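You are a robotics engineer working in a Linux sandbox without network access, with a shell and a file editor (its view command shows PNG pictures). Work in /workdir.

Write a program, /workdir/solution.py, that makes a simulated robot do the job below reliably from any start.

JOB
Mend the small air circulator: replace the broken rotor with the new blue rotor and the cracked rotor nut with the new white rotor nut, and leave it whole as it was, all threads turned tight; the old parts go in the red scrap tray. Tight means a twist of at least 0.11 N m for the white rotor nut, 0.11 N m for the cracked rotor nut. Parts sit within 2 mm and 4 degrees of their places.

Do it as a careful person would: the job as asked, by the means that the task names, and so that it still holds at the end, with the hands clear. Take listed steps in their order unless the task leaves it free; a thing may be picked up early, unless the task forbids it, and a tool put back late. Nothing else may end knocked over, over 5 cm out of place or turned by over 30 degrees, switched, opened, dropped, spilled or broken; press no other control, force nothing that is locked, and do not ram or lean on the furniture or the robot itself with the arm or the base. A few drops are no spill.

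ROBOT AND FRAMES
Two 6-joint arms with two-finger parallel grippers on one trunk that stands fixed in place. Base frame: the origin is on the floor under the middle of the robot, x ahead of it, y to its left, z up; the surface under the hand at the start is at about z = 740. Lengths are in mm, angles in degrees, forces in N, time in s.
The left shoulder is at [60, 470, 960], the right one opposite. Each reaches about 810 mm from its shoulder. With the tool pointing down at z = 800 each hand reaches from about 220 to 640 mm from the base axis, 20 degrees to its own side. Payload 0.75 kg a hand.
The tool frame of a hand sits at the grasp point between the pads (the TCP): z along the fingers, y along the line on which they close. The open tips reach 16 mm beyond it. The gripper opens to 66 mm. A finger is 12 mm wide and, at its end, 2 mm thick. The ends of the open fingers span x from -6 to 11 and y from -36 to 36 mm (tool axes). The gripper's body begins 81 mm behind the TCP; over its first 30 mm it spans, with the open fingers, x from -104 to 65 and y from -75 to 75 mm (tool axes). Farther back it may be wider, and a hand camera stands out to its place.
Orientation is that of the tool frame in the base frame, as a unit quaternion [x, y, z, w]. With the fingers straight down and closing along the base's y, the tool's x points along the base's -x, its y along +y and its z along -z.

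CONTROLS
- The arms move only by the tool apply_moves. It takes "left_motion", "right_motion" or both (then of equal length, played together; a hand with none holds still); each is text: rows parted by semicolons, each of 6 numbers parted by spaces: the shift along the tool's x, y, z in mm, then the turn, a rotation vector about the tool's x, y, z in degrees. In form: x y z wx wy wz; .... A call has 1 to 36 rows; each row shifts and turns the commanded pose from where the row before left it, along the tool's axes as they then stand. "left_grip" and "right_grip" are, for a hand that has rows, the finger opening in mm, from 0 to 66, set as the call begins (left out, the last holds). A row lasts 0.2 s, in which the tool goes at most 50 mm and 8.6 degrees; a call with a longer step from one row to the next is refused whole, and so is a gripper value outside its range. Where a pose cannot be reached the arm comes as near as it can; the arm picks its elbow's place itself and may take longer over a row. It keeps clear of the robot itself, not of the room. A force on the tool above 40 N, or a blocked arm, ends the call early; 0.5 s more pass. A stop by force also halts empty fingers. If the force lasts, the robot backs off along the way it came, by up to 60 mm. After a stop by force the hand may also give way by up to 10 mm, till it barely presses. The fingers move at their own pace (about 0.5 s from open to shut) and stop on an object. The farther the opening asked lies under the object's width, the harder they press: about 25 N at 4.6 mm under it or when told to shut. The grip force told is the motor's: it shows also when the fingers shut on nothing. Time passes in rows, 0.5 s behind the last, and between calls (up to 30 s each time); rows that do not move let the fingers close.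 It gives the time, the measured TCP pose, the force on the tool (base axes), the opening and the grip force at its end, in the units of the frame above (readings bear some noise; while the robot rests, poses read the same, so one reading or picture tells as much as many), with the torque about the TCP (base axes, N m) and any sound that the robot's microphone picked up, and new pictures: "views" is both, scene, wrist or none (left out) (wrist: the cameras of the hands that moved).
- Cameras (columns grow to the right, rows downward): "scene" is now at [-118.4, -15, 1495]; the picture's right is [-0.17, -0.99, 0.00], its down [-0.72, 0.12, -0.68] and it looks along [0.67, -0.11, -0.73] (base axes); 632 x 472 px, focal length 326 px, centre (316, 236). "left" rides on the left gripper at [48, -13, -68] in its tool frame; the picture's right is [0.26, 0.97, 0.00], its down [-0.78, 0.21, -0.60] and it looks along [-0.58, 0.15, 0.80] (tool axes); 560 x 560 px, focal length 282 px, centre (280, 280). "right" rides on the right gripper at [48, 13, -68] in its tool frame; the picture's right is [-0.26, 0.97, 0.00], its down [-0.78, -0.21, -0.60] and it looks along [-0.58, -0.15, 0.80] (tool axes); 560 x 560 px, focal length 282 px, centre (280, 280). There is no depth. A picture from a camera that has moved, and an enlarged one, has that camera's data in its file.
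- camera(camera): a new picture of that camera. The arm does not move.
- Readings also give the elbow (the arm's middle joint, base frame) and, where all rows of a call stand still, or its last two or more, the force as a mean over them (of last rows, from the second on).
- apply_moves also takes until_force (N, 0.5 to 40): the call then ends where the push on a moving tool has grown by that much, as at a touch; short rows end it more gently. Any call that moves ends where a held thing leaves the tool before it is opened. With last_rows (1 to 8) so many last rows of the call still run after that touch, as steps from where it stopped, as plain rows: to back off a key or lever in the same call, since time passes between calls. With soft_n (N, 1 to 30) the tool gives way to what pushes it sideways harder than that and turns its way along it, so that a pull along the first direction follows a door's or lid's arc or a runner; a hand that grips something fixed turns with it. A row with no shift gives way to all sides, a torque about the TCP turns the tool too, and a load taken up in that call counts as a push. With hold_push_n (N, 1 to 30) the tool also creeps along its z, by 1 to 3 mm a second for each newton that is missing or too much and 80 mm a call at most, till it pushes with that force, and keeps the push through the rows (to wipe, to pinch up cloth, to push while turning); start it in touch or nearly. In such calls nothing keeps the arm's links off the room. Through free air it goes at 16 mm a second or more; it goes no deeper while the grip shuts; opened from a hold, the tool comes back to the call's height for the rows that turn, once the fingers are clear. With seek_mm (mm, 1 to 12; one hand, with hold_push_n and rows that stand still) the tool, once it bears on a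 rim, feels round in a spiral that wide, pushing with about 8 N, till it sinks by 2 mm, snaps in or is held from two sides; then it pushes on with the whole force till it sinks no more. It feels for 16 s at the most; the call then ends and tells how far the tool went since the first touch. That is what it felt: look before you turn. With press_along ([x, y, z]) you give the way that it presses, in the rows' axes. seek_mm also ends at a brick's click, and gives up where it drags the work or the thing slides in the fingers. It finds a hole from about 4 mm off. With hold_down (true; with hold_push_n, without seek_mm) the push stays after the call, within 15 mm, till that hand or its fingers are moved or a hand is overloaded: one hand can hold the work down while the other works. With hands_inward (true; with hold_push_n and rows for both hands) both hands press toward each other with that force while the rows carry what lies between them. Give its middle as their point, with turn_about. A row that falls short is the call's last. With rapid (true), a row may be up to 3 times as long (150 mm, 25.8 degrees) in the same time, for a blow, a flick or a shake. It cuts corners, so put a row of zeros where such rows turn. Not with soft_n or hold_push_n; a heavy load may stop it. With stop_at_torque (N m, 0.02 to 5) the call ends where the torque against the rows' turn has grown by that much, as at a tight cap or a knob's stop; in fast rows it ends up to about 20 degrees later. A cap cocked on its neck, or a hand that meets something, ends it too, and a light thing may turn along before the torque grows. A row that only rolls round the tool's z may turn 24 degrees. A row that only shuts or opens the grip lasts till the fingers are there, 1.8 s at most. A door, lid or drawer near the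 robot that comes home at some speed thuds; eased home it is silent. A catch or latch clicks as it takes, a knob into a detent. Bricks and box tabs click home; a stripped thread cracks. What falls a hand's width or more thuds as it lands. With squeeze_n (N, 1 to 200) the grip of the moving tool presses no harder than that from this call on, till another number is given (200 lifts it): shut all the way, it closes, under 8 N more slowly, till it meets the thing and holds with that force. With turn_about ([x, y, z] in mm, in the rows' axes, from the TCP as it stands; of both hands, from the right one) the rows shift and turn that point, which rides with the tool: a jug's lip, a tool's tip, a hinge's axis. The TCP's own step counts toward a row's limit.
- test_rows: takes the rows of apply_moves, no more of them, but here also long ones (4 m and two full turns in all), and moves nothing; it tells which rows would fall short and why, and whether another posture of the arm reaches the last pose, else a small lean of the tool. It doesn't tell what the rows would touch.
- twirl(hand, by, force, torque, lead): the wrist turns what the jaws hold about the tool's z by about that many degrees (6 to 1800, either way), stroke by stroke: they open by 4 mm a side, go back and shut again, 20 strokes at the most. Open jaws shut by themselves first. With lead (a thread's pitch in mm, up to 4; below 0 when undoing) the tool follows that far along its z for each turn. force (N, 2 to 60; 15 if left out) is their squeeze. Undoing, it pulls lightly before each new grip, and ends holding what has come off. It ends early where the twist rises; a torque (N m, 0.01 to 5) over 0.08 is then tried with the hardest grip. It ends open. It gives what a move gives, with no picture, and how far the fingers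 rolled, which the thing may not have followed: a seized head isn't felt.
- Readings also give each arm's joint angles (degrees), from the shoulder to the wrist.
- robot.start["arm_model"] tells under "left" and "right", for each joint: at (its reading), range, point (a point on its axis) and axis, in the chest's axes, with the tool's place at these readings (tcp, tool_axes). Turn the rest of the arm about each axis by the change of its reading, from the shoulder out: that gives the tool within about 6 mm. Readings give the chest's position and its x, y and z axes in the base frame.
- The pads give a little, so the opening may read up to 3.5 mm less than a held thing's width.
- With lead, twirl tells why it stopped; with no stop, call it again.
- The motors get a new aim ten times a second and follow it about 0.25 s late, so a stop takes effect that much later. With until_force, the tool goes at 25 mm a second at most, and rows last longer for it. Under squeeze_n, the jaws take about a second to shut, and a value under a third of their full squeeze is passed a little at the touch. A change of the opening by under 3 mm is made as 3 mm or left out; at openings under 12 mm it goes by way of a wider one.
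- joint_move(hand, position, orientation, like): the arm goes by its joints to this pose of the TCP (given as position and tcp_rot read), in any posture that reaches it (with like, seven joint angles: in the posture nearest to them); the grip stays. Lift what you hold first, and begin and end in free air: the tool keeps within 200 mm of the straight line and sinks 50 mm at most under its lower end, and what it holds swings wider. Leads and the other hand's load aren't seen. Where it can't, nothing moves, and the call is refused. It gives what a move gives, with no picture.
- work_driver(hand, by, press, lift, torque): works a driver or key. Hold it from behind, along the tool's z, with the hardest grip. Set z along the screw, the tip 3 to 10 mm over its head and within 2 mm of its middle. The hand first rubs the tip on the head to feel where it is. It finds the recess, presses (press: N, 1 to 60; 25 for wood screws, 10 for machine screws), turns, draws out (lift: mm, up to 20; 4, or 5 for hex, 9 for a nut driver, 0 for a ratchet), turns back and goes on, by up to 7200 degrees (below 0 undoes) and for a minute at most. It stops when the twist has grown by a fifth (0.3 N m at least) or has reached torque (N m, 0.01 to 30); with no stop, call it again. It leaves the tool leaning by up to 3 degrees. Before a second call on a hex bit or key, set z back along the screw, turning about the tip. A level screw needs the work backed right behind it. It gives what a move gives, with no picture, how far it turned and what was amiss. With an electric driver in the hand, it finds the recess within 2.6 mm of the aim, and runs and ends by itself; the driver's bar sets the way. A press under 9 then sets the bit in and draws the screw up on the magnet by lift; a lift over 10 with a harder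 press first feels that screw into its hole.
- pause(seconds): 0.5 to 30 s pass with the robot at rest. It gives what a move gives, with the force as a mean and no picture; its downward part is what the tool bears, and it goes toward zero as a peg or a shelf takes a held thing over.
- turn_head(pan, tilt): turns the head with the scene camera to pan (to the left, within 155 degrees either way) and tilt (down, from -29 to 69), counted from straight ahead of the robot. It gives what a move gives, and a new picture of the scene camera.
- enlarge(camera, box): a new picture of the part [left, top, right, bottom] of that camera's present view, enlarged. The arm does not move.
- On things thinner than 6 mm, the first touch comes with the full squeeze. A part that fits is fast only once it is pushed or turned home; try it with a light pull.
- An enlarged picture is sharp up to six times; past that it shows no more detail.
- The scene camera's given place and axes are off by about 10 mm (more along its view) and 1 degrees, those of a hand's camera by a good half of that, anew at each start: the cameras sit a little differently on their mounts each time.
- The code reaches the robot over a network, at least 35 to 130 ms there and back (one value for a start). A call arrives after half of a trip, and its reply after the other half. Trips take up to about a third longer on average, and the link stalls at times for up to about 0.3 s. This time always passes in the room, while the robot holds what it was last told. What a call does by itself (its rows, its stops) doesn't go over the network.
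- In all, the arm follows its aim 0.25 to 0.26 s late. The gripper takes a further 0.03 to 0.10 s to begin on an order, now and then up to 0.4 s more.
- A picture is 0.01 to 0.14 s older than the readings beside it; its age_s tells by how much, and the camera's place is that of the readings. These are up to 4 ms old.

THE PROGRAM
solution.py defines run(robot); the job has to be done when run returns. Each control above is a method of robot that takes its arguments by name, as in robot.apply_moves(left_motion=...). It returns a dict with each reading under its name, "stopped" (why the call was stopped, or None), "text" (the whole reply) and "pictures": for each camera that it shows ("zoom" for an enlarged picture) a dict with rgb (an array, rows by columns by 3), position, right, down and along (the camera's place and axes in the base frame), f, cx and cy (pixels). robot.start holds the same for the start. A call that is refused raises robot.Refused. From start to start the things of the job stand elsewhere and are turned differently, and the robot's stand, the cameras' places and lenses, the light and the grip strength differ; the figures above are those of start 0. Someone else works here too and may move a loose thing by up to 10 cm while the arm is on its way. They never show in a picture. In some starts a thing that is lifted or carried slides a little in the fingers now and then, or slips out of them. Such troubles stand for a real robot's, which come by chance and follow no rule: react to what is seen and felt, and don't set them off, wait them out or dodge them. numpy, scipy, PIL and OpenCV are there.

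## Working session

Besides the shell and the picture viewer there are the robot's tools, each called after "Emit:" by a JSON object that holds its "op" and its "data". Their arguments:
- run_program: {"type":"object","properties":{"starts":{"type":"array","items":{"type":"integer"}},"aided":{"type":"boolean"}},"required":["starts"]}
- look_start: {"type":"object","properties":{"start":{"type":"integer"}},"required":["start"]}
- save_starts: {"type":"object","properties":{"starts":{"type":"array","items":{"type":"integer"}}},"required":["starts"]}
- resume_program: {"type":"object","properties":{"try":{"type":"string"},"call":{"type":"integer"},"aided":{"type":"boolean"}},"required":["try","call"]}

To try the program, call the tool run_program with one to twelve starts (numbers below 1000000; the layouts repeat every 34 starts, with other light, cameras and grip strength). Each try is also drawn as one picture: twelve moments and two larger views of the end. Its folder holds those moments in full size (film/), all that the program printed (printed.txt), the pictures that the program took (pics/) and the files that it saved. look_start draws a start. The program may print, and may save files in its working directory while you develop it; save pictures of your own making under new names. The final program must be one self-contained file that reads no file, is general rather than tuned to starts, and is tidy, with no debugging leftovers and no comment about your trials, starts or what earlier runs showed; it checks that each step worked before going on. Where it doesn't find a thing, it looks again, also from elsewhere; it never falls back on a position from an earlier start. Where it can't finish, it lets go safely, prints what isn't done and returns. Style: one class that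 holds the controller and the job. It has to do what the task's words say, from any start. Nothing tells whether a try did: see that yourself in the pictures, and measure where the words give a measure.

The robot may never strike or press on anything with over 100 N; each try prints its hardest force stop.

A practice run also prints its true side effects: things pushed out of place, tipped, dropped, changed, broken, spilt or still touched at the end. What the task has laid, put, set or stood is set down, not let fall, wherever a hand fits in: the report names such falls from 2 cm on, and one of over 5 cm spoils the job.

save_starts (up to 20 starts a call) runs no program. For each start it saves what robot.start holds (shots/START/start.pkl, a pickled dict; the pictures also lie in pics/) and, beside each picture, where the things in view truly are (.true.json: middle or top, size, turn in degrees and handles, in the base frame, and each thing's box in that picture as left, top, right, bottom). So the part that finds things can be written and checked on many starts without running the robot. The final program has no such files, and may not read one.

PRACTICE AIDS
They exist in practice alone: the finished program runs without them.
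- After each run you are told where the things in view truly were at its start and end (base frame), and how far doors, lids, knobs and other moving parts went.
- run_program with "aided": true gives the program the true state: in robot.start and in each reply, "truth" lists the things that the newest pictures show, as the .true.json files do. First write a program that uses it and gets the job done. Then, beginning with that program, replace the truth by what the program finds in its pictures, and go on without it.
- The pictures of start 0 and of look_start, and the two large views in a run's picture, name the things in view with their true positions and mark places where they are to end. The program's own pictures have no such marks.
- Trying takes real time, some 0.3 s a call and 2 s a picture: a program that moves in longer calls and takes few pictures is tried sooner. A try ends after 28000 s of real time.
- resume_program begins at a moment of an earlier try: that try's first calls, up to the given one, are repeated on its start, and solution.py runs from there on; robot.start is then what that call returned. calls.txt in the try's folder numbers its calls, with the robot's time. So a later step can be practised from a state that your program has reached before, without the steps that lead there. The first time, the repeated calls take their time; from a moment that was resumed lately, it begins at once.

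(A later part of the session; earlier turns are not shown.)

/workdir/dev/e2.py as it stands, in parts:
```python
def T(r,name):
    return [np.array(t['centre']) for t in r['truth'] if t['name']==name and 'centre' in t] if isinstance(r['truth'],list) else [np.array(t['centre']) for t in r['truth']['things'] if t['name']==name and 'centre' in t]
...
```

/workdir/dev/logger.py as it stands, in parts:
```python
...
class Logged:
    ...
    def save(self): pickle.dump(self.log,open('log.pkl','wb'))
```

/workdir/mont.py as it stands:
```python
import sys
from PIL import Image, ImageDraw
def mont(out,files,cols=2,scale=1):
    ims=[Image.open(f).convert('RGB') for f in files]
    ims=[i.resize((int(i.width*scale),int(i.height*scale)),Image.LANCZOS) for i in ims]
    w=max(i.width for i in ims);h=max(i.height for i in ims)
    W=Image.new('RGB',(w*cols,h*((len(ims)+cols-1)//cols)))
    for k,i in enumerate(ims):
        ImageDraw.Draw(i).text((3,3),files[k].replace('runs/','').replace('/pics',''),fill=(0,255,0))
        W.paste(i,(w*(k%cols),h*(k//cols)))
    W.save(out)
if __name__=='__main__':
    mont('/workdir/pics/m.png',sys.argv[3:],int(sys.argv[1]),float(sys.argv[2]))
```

Emit:
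{"op": "run_program", "data": {"starts": [0,1,3,5], "aided": true}}

```text
start 0: the program ran to its end; ended at 66 s after 38 calls; force stops 0; side effects: none; picture: runs/005_start0/film.png
truly, at the start (base frame, mm): blue rotor middle [520.0, -61.0, 763.0], turned -90.0 degrees; front guard middle [470.0, -235.0, 864.0], turned -90.0 degrees; white rotor nut middle [326.0, -233.0, 758.0], turned 18.0 degrees; guard pin middle [470.0, -143.0, 854.0], turned -90.0 degrees; guard pin middle [470.0, -327.0, 854.0], turned -90.0 degrees; broken rotor middle [463.0, -238.0, 835.0], turned -90.0 degrees; cracked rotor nut middle [470.0, -235.0, 858.0], turned -90.0 degrees; red scrap tray top [450.0, 119.0, 753.0], turned -90.0 degrees; small fan body middle [470.0, -235.0, 804.0], turned -90.0 degrees; red scrap tray middle [450.0, 119.0, 760.0], turned -90.0 degrees; fan parts board middle [450.0, -170.0, 750.0], turned -90.0 degrees
truly, at the end (base frame, mm): blue rotor middle [520.0, -61.0, 763.0], turned -90.0 degrees; front guard middle [470.0, -235.0, 864.0], turned -90.0 degrees; white rotor nut middle [326.0, -233.0, 758.0], turned 18.0 degrees; guard pin middle [470.0, -143.0, 854.0], turned -90.0 degrees; guard pin middle [470.0, -327.0, 854.0], turned -90.0 degrees; broken rotor middle [463.0, -238.0, 835.0], turned -90.0 degrees; cracked rotor nut middle [470.0, -235.0, 858.0], turned -90.0 degrees; red scrap tray top [450.0, 119.0, 753.0], turned -90.0 degrees; small fan body middle [470.0, -235.0, 804.0], turned -90.0 degrees; fan parts board middle [450.0, -170.0, 750.0], turned -90.0 degrees; small air circulator leaflet middle [754.0, -249.0, 873.0], turned -91.0 degrees; red scrap tray middle [450.0, 119.0, 760.0], turned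 -90.0 degrees
err [-52.4  -7.8  -6.2] [-15.   -8.6  96.6] F [5.0, 4.7, 1.0] [0.0, -0.06, -0.06] gap 66.0 0.1 None []
24 right [ 458.  -267.7  985.4] pos [430.5, -240.3, 990.3] err [-27.5  27.4   4.9] [-14.7  -8.5  97.4] F [-6.0, -1.5, -1.5] [-0.04, -0.05, 0.09] gap 66.0 0.2 None []
25 right [ 466.6 -276.9  966.3] pos [445.6, -234.8, 973.0] err [-21.   42.1   6.7] [-14.7  -8.5  96.7] F [-3.1, -4.4, -0.7] [0.04, -0.01, 0.05] gap 66.0 0.0 None []
26 right [ 443.8 -264.2  969.6] pos [438.1, -254.0, 970.6] err [-5.7 10.2  1. ] [-14.7  -8.4  96.4] F [4.8, 3.3, 0.1] [-0.02, -0.05, -0.06] gap 66.0 0.0 None []
27 right [ 444.8 -279.7  960.1] pos [451.0, -253.7, 970.0] err [ 6.2 26.   9.9] [-14.6  -8.4  96.5] F [-4.5, -1.3, -1.5] [-0.01, 0.02, -0.04] gap 66.0 0.1 None []
28 right [ 410. -435.  900.] pos [522.2, -260.1, 962.5] err [112.2 174.9  62.5] [-16.4 -19.7 172.3] F [-4.8, -1.8, -0.5] [-0.03, -0.06, 0.09] gap 66.0 0.1 None ['right hand out of reach, approached as far as the arm can: row 9 (row 9: joint 6 at its end (1 is at the shoulder); short by 8.0 mm and 7.0 degrees)']
29 right [ 410. -435.  850.] pos [538.0, -252.4, 921.1] err [128.  182.6  71.1] [-17.3 -20.1 171.6] F [1.3, 1.0, 1.4] [-0.05, 0.06, 0.02] gap 66.0 0.0 None []
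30 right [ 410. -435.  850.] pos [538.2, -252.2, 921.0] err [128.2 182.8  71. ] [-17.5 -20.1 171.4] F [0.2, -0.4, 1.3] [-0.08, 0.05, 0.05] gap 66.0 0.1 None []
31 right [ 410. -435.  850.] pos [538.2, -252.2, 920.8] err [128.2 182.8  70.8] [-17.5 -20.1 171.4] F [0.8, -0.5, 1.8] [-0.03, 0.03, 0.03] gap 50.0 0.0 None []
32 right [ 410. -435.  850.] pos [538.2, -252.2, 920.6] err [128.2 182.8  70.6] [-17.5 -20.1 171.4] F [1.0, -0.1, 0.8] [-0.02, 0.06, 0.06] gap 35.0 0.0 None []
33 right [ 410. -435.  850.] pos [538.2, -252.2, 920.6] err [128.2 182.8  70.6] [-17.5 -20.1 171.4] F [-0.4, 0.9, 1.9] [-0.02, 0.0, 0.04] gap 20.0 0.1 None []
34 right [ 410. -435.  850.] pos [538.2, -252.2, 920.4] err [128.2 182.8  70.4] [-17.5 -20.1 171.4] F [0.8, -0.1, 2.9] [-0.04, 0.03, 0.04] gap 8.0 0.1 None []
35 right [ 410. -435.  850.] pos [538.2, -252.2, 920.3] err [128.2 182.8  70.3] [-17.5 -20.1 171.4] F [0.4, -0.2, 2.1] [-0.04, 0.07, 0.02] gap 0.0 19.7 None []
38 right [ 410. -435.  850.] pos [536.7, -250.7, 918.3] err [126.7 184.3  68.3] [ 19.8   2.  -96.3] F [-2.9, -1.0, 0.4] [-0.01, -0.07, 0.01] gap 65.9 0.0 None ['right hand out of reach, approached as far as the arm can: row 1 (row 1: joint 6 at its end (1 is at the shoulder); short by 1.0 mm and 6.0 degrees)']

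start 1: the program ran to its end; ended at 63 s after 38 calls; force stops 0; side effects: none; picture: runs/005_start1/film.png
truly, at the start (base frame, mm): blue rotor middle [470.0, 89.0, 763.0], turned -90.0 degrees; front guard middle [420.0, -85.0, 864.0], turned -90.0 degrees; white rotor nut middle [379.0, -235.0, 758.0], turned -95.0 degrees; guard pin middle [420.0, 7.0, 854.0], turned -90.0 degrees; guard pin middle [420.0, -177.0, 854.0], turned -90.0 degrees; broken rotor middle [413.0, -88.0, 835.0], turned -90.0 degrees; cracked rotor nut middle [420.0, -85.0, 858.0], turned -90.0 degrees; red scrap tray top [400.0, 269.0, 753.0], turned -90.0 degrees; fan parts board middle [400.0, -20.0, 750.0], turned -90.0 degrees; small fan body middle [420.0, -85.0, 804.0], turned -90.0 degrees; red scrap tray middle [400.0, 269.0, 760.0], turned -90.0 degrees; small air circulator leaflet middle [699.0, -115.0, 873.0], turned -93.0 degrees
truly, at the end (base frame, mm): blue rotor middle [470.0, 89.0, 763.0], turned -90.0 degrees; front guard middle [420.0, -85.0, 864.0], turned -90.0 degrees; white rotor nut middle [379.0, -235.0, 758.0], turned -95.0 degrees; guard pin middle [420.0, 7.0, 854.0], turned -90.0 degrees; guard pin middle [420.0, -177.0, 854.0], turned -90.0 degrees; broken rotor middle [413.0, -88.0, 835.0], turned -90.0 degrees; cracked rotor nut middle [420.0, -85.0, 858.0], turned -90.0 degrees; red scrap tray top [400.0, 269.0, 753.0], turned -90.0 degrees; small fan body middle [420.0, -85.0, 804.0], turned -90.0 degrees; fan parts board middle [400.0, -20.0, 750.0], turned -90.0 degrees; small air circulator leaflet middle [699.0, -115.0, 873.0], turned -93.0 degrees; red scrap tray middle [400.0, 269.0, 760.0], turned -90.0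 degrees
353.4, -92.3, 965.5] err [-55.3  -8.3 -10.8] [-12.  -12.2  96.7] F [3.6, 6.0, 1.1] [-0.06, 0.03, -0.07] gap 66.0 0.0 None []
24 right [ 408.  -117.7  985.4] pos [382.4, -92.7, 990.1] err [-25.6  25.    4.7] [-12.  -12.7  96.9] F [-5.3, -4.5, -1.1] [-0.05, -0.06, 0.04] gap 66.0 0.2 None []
25 right [ 416.6 -126.9  966.3] pos [396.9, -84.5, 973.5] err [-19.7  42.4   7.2] [-11.9 -12.4  96.8] F [-3.3, -5.6, -2.4] [0.02, 0.01, 0.05] gap 66.0 0.0 None []
26 right [ 393.8 -114.2  969.6] pos [387.8, -104.0, 966.9] err [-6.  10.2 -2.7] [-12.  -11.9  96.5] F [3.7, 4.7, 0.4] [-0.06, 0.01, -0.04] gap 66.0 0.1 None []
27 right [ 394.8 -129.7  960.1] pos [402.4, -104.0, 968.3] err [ 7.6 25.7  8.2] [-11.5 -12.5  96.3] F [-5.7, -3.8, -1.7] [0.01, -0.04, -0.05] gap 66.0 0.0 None []
28 right [ 360. -285.  900.] pos [472.8, -109.0, 961.2] err [112.8 176.   61.2] [-10.3 -23.7 172.7] F [-2.4, -1.2, -0.6] [-0.08, 0.0, 0.05] gap 66.0 0.1 None ['right hand out of reach, approached as far as the arm can: row 9 (row 9: joint 6 at its end (1 is at the shoulder); short by 7.0 mm and 6.0 degrees)']
29 right [ 360. -285.  850.] pos [484.6, -99.2, 920.2] err [124.6 185.8  70.2] [-11.  -24.1 171.8] F [0.2, 0.8, 2.0] [-0.05, -0.03, 0.02] gap 66.0 0.0 None []
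30 right [ 360. -285.  850.] pos [484.9, -98.7, 919.9] err [124.9 186.3  69.9] [-11.1 -24.4 171.8] F [1.3, 0.0, 1.7] [-0.1, 0.08, 0.01] gap 66.0 0.0 None []
31 right [ 360. -285.  850.] pos [485.0, -98.8, 919.9] err [125.  186.2  69.9] [-11.3 -24.3 171.8] F [0.6, 0.4, 1.9] [0.0, 0.02, 0.08] gap 50.0 0.0 None []
32 right [ 360. -285.  850.] pos [484.7, -98.6, 918.5] err [124.7 186.4  68.5] [-11.1 -24.  172. ] F [-0.5, -1.0, 0.8] [0.05, 0.0, 0.05] gap 35.0 0.1 None []
33 right [ 360. -285.  850.] pos [484.6, -97.8, 918.4] err [124.6 187.2  68.4] [-11.1 -24.3 171.7] F [1.4, 1.2, 1.5] [-0.1, 0.04, 0.0] gap 20.0 0.0 None []
34 right [ 360. -285.  850.] pos [484.6, -98.0, 918.4] err [124.6 187.   68.4] [-10.9 -24.3 171.9] F [-0.1, -0.3, 0.1] [0.06, -0.07, 0.01] gap 8.0 0.0 None []
35 right [ 360. -285.  850.] pos [483.7, -99.0, 917.6] err [123.7 186.   67.6] [-10.7 -23.8 172. ] F [0.3, 0.8, 1.3] [-0.03, 0.03, 0.04] gap 0.0 26.1 None []
38 right [ 360. -285.  850.] pos [483.7, -97.9, 917.3] err [123.7 187.1  67.3] [ 18.5   7.2 -95.6] F [-1.6, -1.2, 1.5] [0.02, -0.04, 0.05] gap 66.0 0.1 None ['right hand out of reach, approached as far as the arm can: row 1 (row 1: joint 6 at its end (1 is at the shoulder); short by 1.0 mm and 6.0 degrees)']

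start 3: the program ran to its end; ended at 63 s after 38 calls; force stops 0; side effects: none; picture: runs/005_start3/film.png
truly, at the start (base frame, mm): blue rotor middle [470.0, -11.0, 763.0], turned -90.0 degrees; front guard middle [420.0, -185.0, 864.0], turned -90.0 degrees; white rotor nut middle [393.0, -373.0, 758.0], turned -152.0 degrees; guard pin middle [420.0, -93.0, 854.0], turned -90.0 degrees; guard pin middle [420.0, -277.0, 854.0], turned -90.0 degrees; broken rotor middle [413.0, -188.0, 835.0], turned -90.0 degrees; cracked rotor nut middle [420.0, -185.0, 858.0], turned -90.0 degrees; red scrap tray top [400.0, 169.0, 753.0], turned -90.0 degrees; red scrap tray middle [400.0, 169.0, 760.0], turned -90.0 degrees; fan parts board middle [400.0, -120.0, 750.0], turned -90.0 degrees; small fan body middle [420.0, -185.0, 804.0], turned -90.0 degrees
truly, at the end (base frame, mm): blue rotor middle [470.0, -11.0, 763.0], turned -90.0 degrees; front guard middle [420.0, -185.0, 864.0], turned -90.0 degrees; white rotor nut middle [393.0, -373.0, 758.0], turned -152.0 degrees; guard pin middle [420.0, -93.0, 854.0], turned -90.0 degrees; guard pin middle [420.0, -277.0, 854.0], turned -90.0 degrees; broken rotor middle [413.0, -188.0, 835.0], turned -90.0 degrees; cracked rotor nut middle [420.0, -185.0, 858.0], turned -90.0 degrees; red scrap tray top [400.0, 169.0, 753.0], turned -90.0 degrees; small fan body middle [420.0, -185.0, 804.0], turned -90.0 degrees; fan parts board middle [400.0, -120.0, 750.0], turned -90.0 degrees; small air circulator leaflet middle [711.0, -205.0, 873.0], turned -84.0 degrees; red scrap tray middle [400.0, 169.0, 760.0], turned -90.0 degrees
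err [-55.3  -6.6  -4.1] [-13.9 -10.9  98.1] F [4.8, 4.0, 0.3] [-0.01, -0.06, -0.06] gap 65.9 0.0 None []
24 right [ 408.  -217.7  985.4] pos [380.3, -190.2, 991.6] err [-27.7  27.5   6.2] [-14.1 -11.   98.2] F [-5.1, -3.7, -1.4] [0.01, -0.04, -0.06] gap 65.9 0.0 None []
25 right [ 416.6 -226.9  966.3] pos [395.5, -182.9, 975.7] err [-21.1  44.    9.4] [-14.  -10.7  97.9] F [-2.4, -4.6, -1.2] [0.05, 0.03, 0.03] gap 65.9 0.0 None []
26 right [ 393.8 -214.2  969.6] pos [386.2, -201.4, 974.1] err [-7.6 12.8  4.5] [-13.9 -10.6  97.8] F [4.7, 5.0, 0.2] [-0.08, 0.0, -0.04] gap 65.9 0.0 None []
27 right [ 394.8 -229.7  960.1] pos [400.8, -201.7, 972.4] err [ 6.  28.  12.3] [-13.9 -11.   98. ] F [-3.7, -2.8, -1.0] [-0.01, -0.05, -0.08] gap 65.9 0.0 None []
28 right [ 360. -385.  900.] pos [474.5, -207.4, 963.5] err [114.5 177.6  63.5] [-14.1 -21.3 171.4] F [-4.9, -3.4, -0.5] [0.02, 0.03, 0.04] gap 65.9 0.0 None ['right hand out of reach, approached as far as the arm can: row 9 (row 9: joint 6 at its end (1 is at the shoulder); short by 6.0 mm and 5.0 degrees)']
29 right [ 360. -385.  850.] pos [489.6, -199.0, 923.1] err [129.6 186.   73.1] [-15.1 -21.4 170.6] F [0.8, -0.1, 1.5] [-0.05, 0.02, 0.01] gap 65.9 0.2 None []
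30 right [ 360. -385.  850.] pos [489.6, -198.7, 922.6] err [129.6 186.3  72.6] [-15.1 -21.4 170.6] F [1.3, 0.9, 1.7] [-0.07, 0.04, 0.01] gap 65.9 0.1 None []
31 right [ 360. -385.  850.] pos [488.8, -199.1, 920.8] err [128.8 185.9  70.8] [-15.1 -21.6 170.7] F [-1.7, -1.5, 1.1] [0.05, 0.01, 0.09] gap 50.0 0.1 None []
32 right [ 360. -385.  850.] pos [489.0, -198.4, 921.1] err [129.  186.6  71.1] [-15.1 -21.7 170.5] F [0.1, -0.2, 1.9] [-0.06, 0.03, 0.07] gap 35.0 0.0 None []
33 right [ 360. -385.  850.] pos [489.0, -198.5, 921.0] err [129.  186.5  71. ] [-15.1 -21.7 170.5] F [1.0, -1.0, 0.6] [0.06, -0.02, 0.05] gap 19.9 0.0 None []
34 right [ 360. -385.  850.] pos [488.8, -198.6, 921.0] err [128.8 186.4  71. ] [-15.2 -21.6 170.4] F [-0.2, -0.5, 1.9] [0.03, -0.01, -0.05] gap 8.0 0.0 None []
35 right [ 360. -385.  850.] pos [488.5, -198.6, 920.5] err [128.5 186.4  70.5] [-14.9 -21.5 170.6] F [-0.4, -1.0, 1.0] [0.02, -0.06, -0.05] gap 0.0 25.8 None []
38 right [ 360. -385.  850.] pos [487.4, -196.7, 919.9] err [127.4 188.3  69.9] [ 19.5   4.2 -97.1] F [1.9, 1.4, 1.5] [-0.03, 0.03, 0.08] gap 65.9 0.0 None ['right hand out of reach, approached as far as the arm can: row 1 (row 1: joint 6 at its end (1 is at the shoulder); short by 2.0 mm and 6.0 degrees)']

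start 5: the program ran to its end; ended at 66 s after 38 calls; force stops 0; side effects: none; picture: runs/005_start5/film.png
truly, at the start (base frame, mm): blue rotor middle [520.0, 39.0, 763.0], turned -90.0 degrees; front guard middle [470.0, -135.0, 864.0], turned -90.0 degrees; white rotor nut middle [303.0, -200.0, 758.0], turned 144.0 degrees; guard pin middle [470.0, -43.0, 854.0], turned -90.0 degrees; guard pin middle [470.0, -227.0, 854.0], turned -90.0 degrees; broken rotor middle [463.0, -138.0, 835.0], turned -90.0 degrees; cracked rotor nut middle [470.0, -135.0, 858.0], turned -90.0 degrees; red scrap tray top [450.0, 219.0, 753.0], turned -90.0 degrees; small fan body middle [470.0, -135.0, 804.0], turned -90.0 degrees; red scrap tray middle [450.0, 219.0, 760.0], turned -90.0 degrees; fan parts board middle [450.0, -70.0, 750.0], turned -90.0 degrees
truly, at the end (base frame, mm): blue rotor middle [520.0, 39.0, 763.0], turned -90.0 degrees; front guard middle [470.0, -135.0, 864.0], turned -90.0 degrees; white rotor nut middle [303.0, -200.0, 758.0], turned 144.0 degrees; guard pin middle [470.0, -43.0, 854.0], turned -90.0 degrees; guard pin middle [470.0, -227.0, 854.0], turned -90.0 degrees; broken rotor middle [463.0, -138.0, 835.0], turned -90.0 degrees; cracked rotor nut middle [470.0, -135.0, 858.0], turned -90.0 degrees; red scrap tray top [450.0, 219.0, 753.0], turned -90.0 degrees; small fan body middle [470.0, -135.0, 804.0], turned -90.0 degrees; fan parts board middle [450.0, -70.0, 750.0], turned -90.0 degrees; small air circulator leaflet middle [751.0, -91.0, 873.0], turned -91.0 degrees; red scrap tray middle [450.0, 219.0, 760.0], turned -90.0 degrees
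] err [-55.4  -6.2  -9.9] [-13.7 -10.2  96.3] F [4.8, 5.2, 0.2] [0.01, -0.09, -0.05] gap 66.0 0.0 None []
24 right [ 458.  -167.7  985.4] pos [429.8, -140.7, 989.2] err [-28.2  27.    3.8] [-13.8 -10.9  96.8] F [-6.2, -4.2, -1.9] [-0.04, -0.07, 0.04] gap 66.0 0.2 None []
25 right [ 466.6 -176.9  966.3] pos [445.4, -133.8, 972.5] err [-21.2  43.1   6.2] [-13.5 -10.4  96.4] F [-2.9, -4.2, -1.6] [-0.01, 0.06, 0.05] gap 66.0 0.1 None []
26 right [ 443.8 -164.2  969.6] pos [435.9, -151.7, 968.2] err [-7.9 12.5 -1.4] [-13.4 -10.3  96.2] F [6.3, 5.3, 1.1] [-0.06, 0.01, -0.07] gap 66.0 0.0 None []
27 right [ 444.8 -179.7  960.1] pos [449.4, -151.8, 969.5] err [ 4.6 27.9  9.4] [-13.6 -10.8  96.4] F [-5.8, -3.8, -1.3] [-0.03, -0.06, -0.05] gap 66.0 0.1 None []
28 right [ 410. -335.  900.] pos [518.7, -159.4, 961.7] err [108.7 175.6  61.7] [-13.2 -22.1 173.7] F [-7.1, -4.1, -0.9] [-0.04, 0.01, 0.09] gap 66.0 0.1 None ['right hand out of reach, approached as far as the arm can: row 9 (row 9: joint 6 at its end (1 is at the shoulder); short by 7.0 mm and 6.0 degrees)']
29 right [ 410. -335.  850.] pos [534.2, -151.2, 918.9] err [124.2 183.8  68.9] [-14.3 -22.5 172.8] F [0.0, 0.0, 2.2] [-0.07, 0.05, 0.02] gap 66.0 0.0 None []
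30 right [ 410. -335.  850.] pos [534.2, -150.7, 918.6] err [124.2 184.3  68.6] [-14.3 -22.5 172.8] F [-0.6, -0.7, 1.2] [-0.07, -0.01, 0.09] gap 66.0 0.0 None []
31 right [ 410. -335.  850.] pos [533.1, -150.9, 915.8] err [123.1 184.1  65.8] [-13.6 -22.1 172.8] F [-3.7, -2.3, 1.2] [0.0, -0.04, 0.05] gap 50.0 0.1 None []
32 right [ 410. -335.  850.] pos [534.4, -149.8, 916.2] err [124.4 185.2  66.2] [-14.3 -22.5 172.7] F [2.6, 1.5, 1.6] [0.01, 0.04, 0.07] gap 35.0 0.0 None []
33 right [ 410. -335.  850.] pos [534.5, -149.9, 916.2] err [124.5 185.1  66.2] [-14.3 -22.5 172.7] F [-0.1, -0.5, 1.2] [-0.04, 0.07, 0.07] gap 20.0 0.0 None []
34 right [ 410. -335.  850.] pos [534.2, -149.5, 915.7] err [124.2 185.5  65.7] [-14.3 -22.4 172.7] F [3.0, 0.8, 1.4] [-0.02, 0.04, 0.06] gap 8.0 0.1 None []
35 right [ 410. -335.  850.] pos [534.3, -149.5, 915.7] err [124.3 185.5  65.7] [-14.3 -22.4 172.8] F [0.4, 0.6, 0.8] [0.03, 0.07, 0.02] gap 0.0 25.7 None []
38 right [ 410. -335.  850.] pos [532.9, -148.9, 915.7] err [122.9 186.1  65.7] [ 19.    4.7 -94.8] F [-0.4, 0.9, 0.8] [-0.04, -0.08, 0.05] gap 65.9 0.0 None ['right hand out of reach, approached as far as the arm can: row 1 (row 1: joint 6 at its end (1 is at the shoulder); short by 1.0 mm and 6.0 degrees)']
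```

```bash
cd /workdir/runs/005_start0/pics; ls | grep png | tr '\n' ' '; python3 /workdir/mont.py 3 1.0 037_zoom.png ../film/10*.png 006_right.png 030_right.png 033_right.png 035_right.png
```

```text
000_left.png 000_right.png 000_scene.png 003_right.png 005_right.png 006_right.png 007_right.png 008_right.png 010_right.png 011_right.png 012_right.png 014_right.png 015_right.png 016_right.png 018_right.png 019_right.png 021_right.png 022_right.png 023_right.png 025_right.png 026_right.png 027_right.png 029_right.png 030_right.png 031_right.png 033_right.png 034_right.png 038_right.png 039_right.png 040_right.png 041_right.png 043_right.png 044_right.png 045_scene.png 046_zoom.png 048_zoom.png Traceback (most recent call last):
  File "/workdir/mont.py", line 13, in <module>
    mont('/workdir/pics/m.png',sys.argv[3:],int(sys.argv[1]),float(sys.argv[2]))
    ~~~~^^^^^^^^^^^^^^^^^^^^^^^^^^^^^^^^^^^^^^^^^^^^^^^^^^^^^^^^^^^^^^^^^^^^^^^^
  File "/workdir/mont.py", line 4, in mont
    ims=[Image.open(f).convert('RGB') for f in files]
         ~~~~~~~~~~^^^
    fp = builtins.open(filename, "rb")
FileNotFoundError: [Errno 2] No such file or directory: '037_zoom.png'
```

View /workdir/pics/m.png

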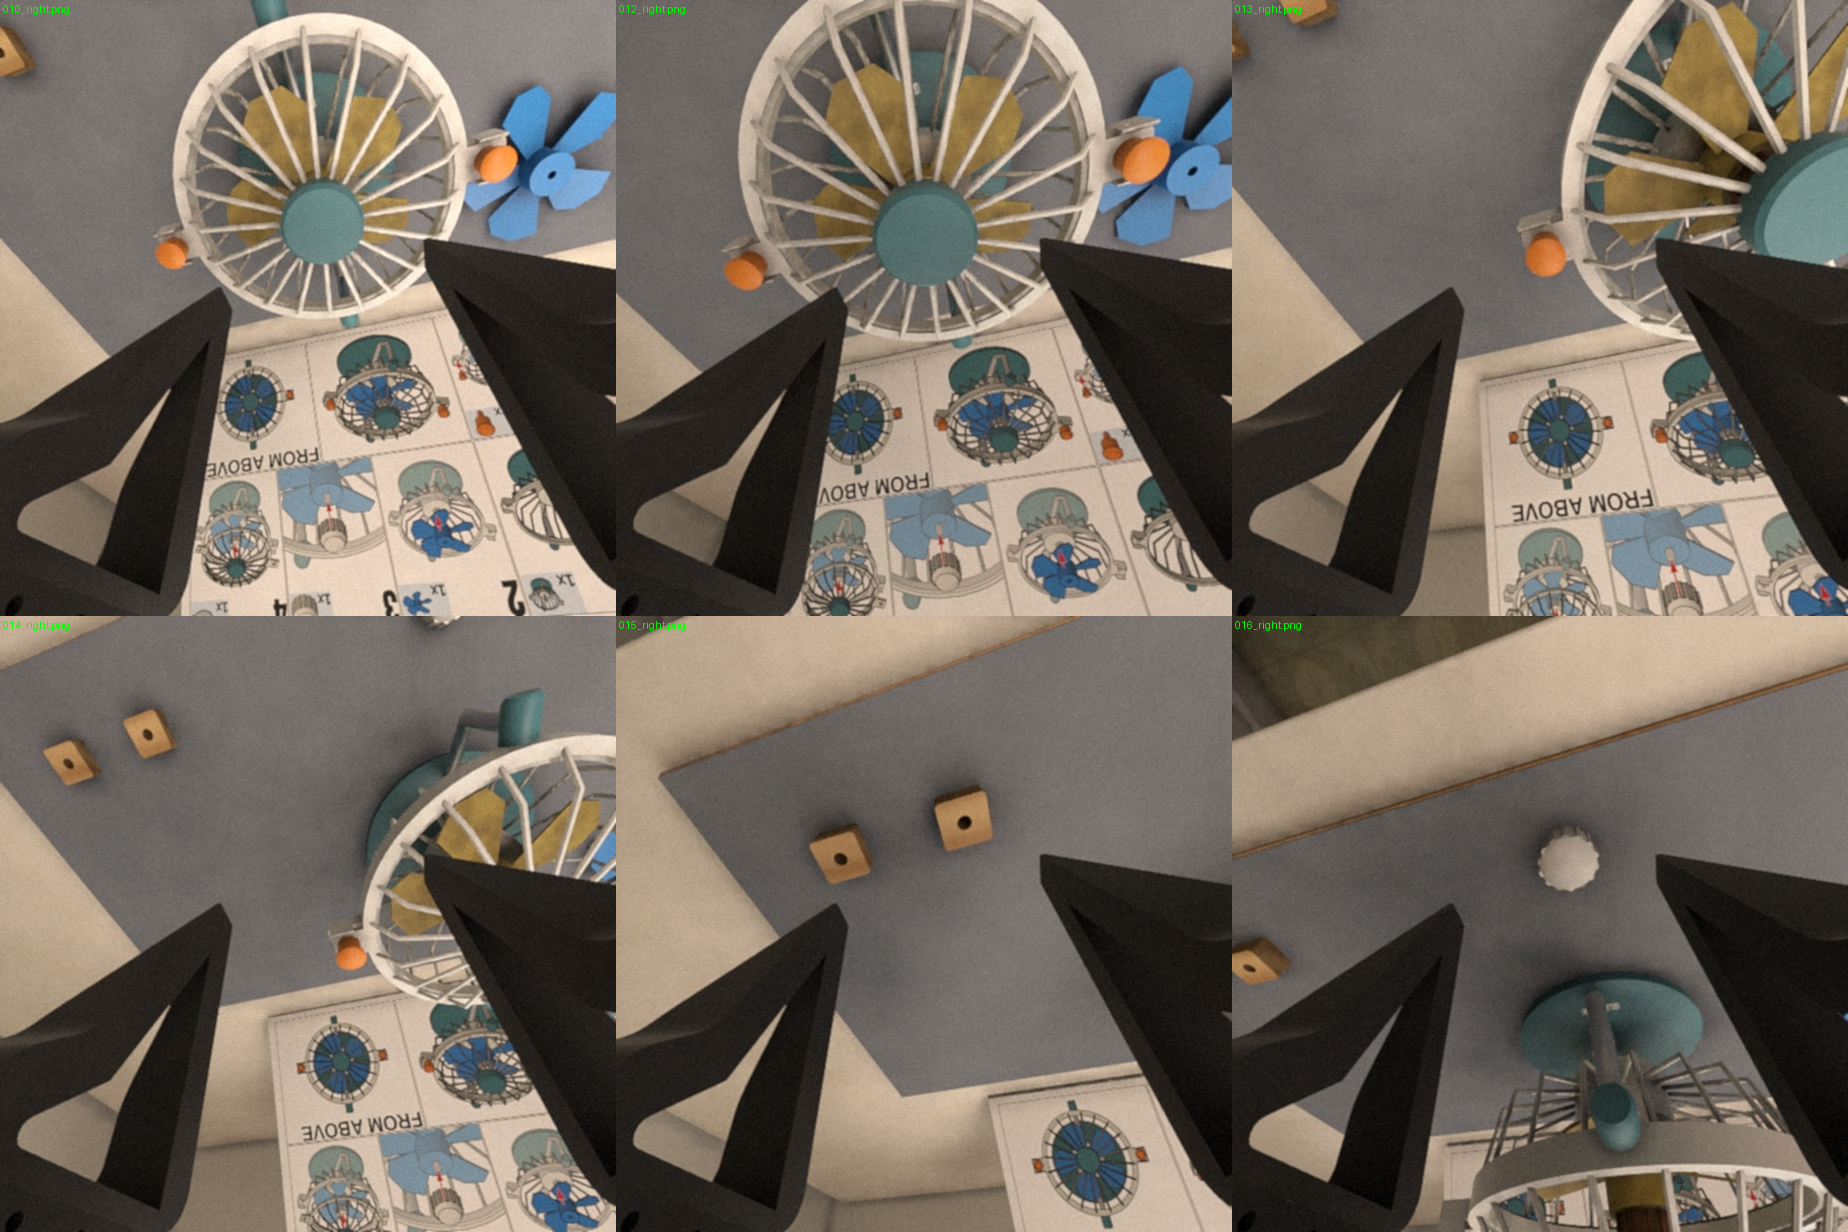

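```bash
cd /workdir/runs/005_start0/pics; python3 /workdir/mont.py 3 0.9 046_zoom.png 045_scene.png 007_right.png 038_right.png 041_right.png 044_right.png
```

```text
(no output)
```

View /workdir/pics/m.png

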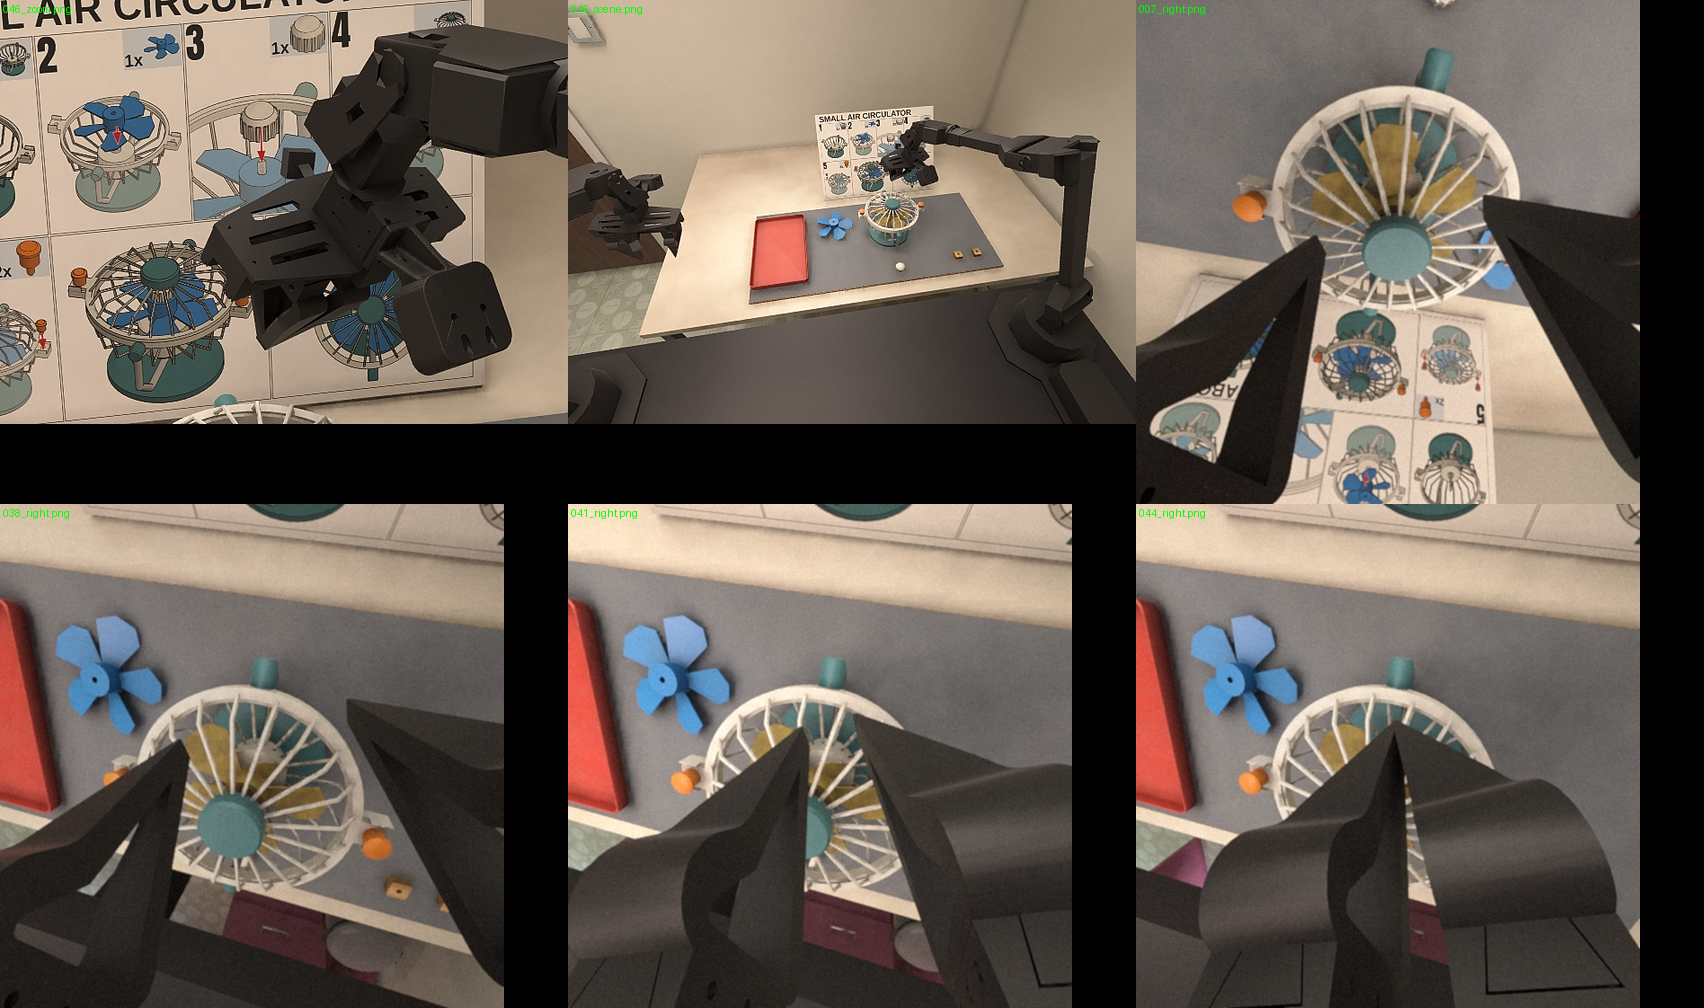

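```bash
cd /workdir; python3 -c "
from PIL import Image
import pickle
W=Image.new('RGB',(280*7,280*5))
for i in range(34):
    d=pickle.load(open(f'shots/{i}/start.pkl','rb'))
    W.paste(Image.fromarray(d['pictures']['right']['rgb']).resize((280,280),Image.LANCZOS),(280*(i%7),280*(i//7)))
W.save('pics/m0.png')
"
```

```text
(no output)
```

View /workdir/pics/m0.png

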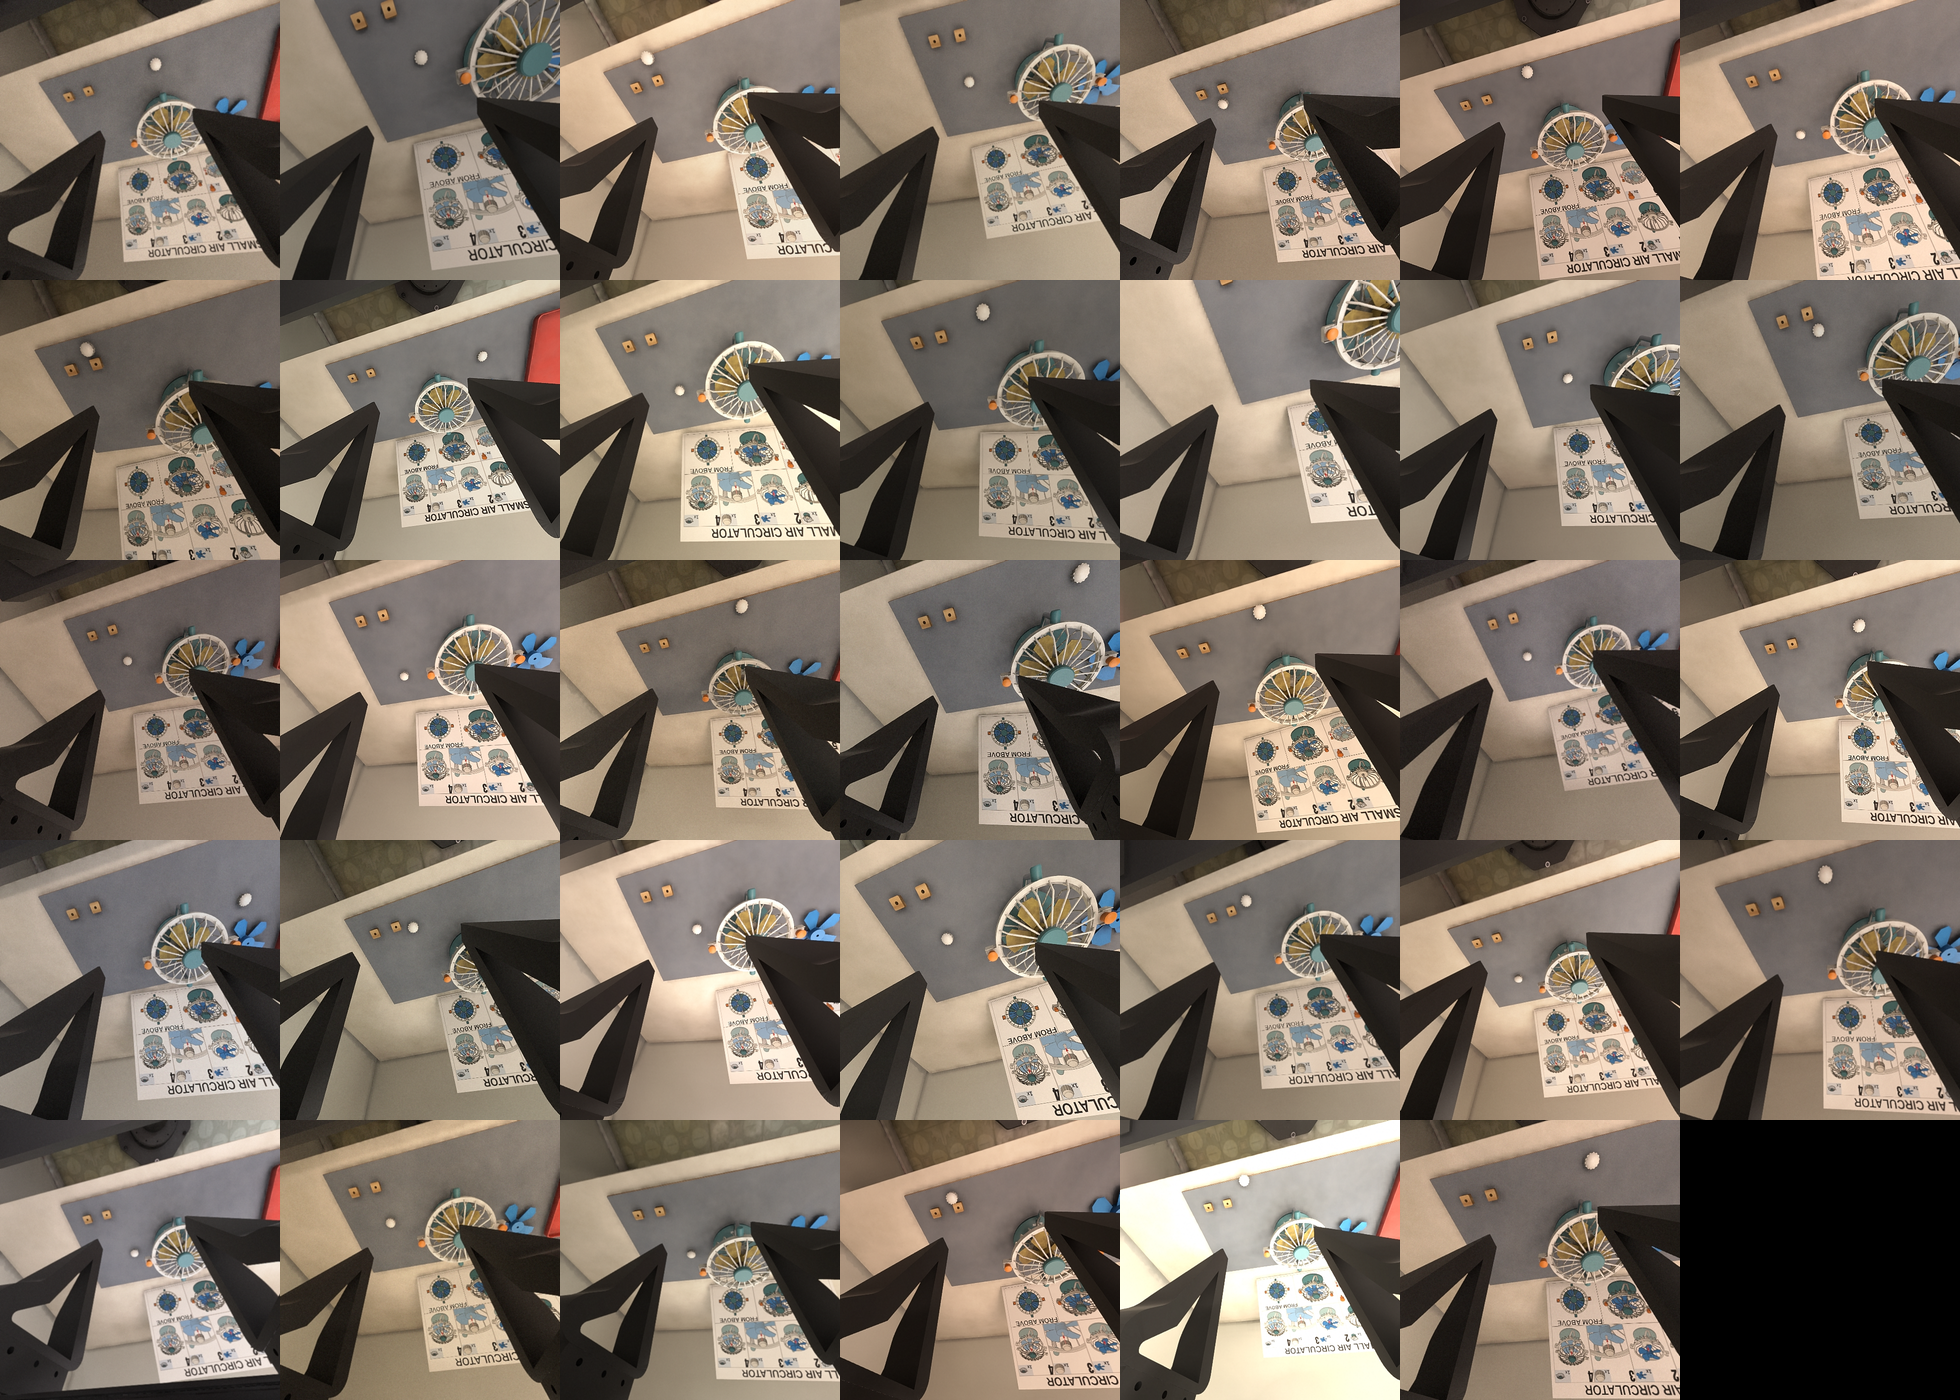

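```bash
cd /workdir; python3 -c "
import pickle,numpy as np
from scipy.spatial.transform import Rotation as Rot
np.set_printoptions(precision=2,suppress=True,linewidth=200)
for h in ('right','left'):
  A=[]
  for i in range(34):
    d=pickle.load(open(f'shots/{i}/start.pkl','rb'))
    p=d['pictures'][h];R=Rot.from_quat(d[h+'_tcp_rot']).as_matrix()
    c=R.T@(p['position']-d[h+'_position']); C=R.T@np.array([p['right'],p['down'],p['along']]).T
    A.append(np.r_[c,Rot.from_matrix(C).as_euler('ZYX',degrees=True)])
  A=np.array(A);print(A[:5]);print(A.mean(0),A.std(0),A.min(0),A.max(0))
"
python3 -c "
from PIL import Image
import pickle
W=Image.new('RGB',(1800,1500))
for k,i in enumerate([2,15,32]):
    d=pickle.load(open(f'/workdir/shots/{i}/start.pkl','rb'))
    W.paste(Image.fromarray(d['pictures']['right']['rgb']).crop((110,170,560,420)).resize((900,500),Image.BICUBIC),(0,500*k))
    W.paste(Image.fromarray(d['pictures']['left']['rgb']).crop((0,170,450,420)).resize((900,500),Image.BICUBIC),(900,500*k))
W=W.point(lambda v:int(255*(v/255)**0.6))
W.save('/workdir/pics/m0.png')
"
```

```text
[[ 47.64  14.07 -68.32 104.79  -0.04 -36.54]
 [ 47.49  13.92 -68.26 105.     0.02 -36.76]
 [ 47.8   14.08 -68.32 104.81  -0.06 -36.67]
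 [ 47.71  13.95 -68.17 104.99  -0.03 -36.6 ]
 [ 47.48  14.2  -68.6  104.96   0.03 -36.63]]
[ 47.67  14.1  -68.22 104.87   0.   -36.62] [0.37 0.19 0.39 0.07 0.06 0.07] [ 46.93  13.72 -68.71 104.74  -0.11 -36.76] [ 49.57  14.76 -66.53 105.     0.13 -36.5 ]
[[ 47.88 -12.97 -68.72  75.04  -0.09 -36.45]
 [ 43.24 -11.63 -61.86  75.28  -0.12 -36.73]
 [ 47.85 -13.11 -68.62  75.16  -0.08 -36.72]
 [ 47.78 -12.81 -68.4   75.24   0.07 -36.59]
 [ 47.94 -13.21 -68.5   75.2    0.08 -36.62]]
[ 47.67 -12.86 -68.34  75.15  -0.02 -36.62] [0.79 0.26 1.14 0.06 0.07 0.07] [ 43.24 -13.22 -68.85  75.04  -0.13 -36.73] [ 48.37 -11.63 -61.86  75.3    0.1  -36.45]
```

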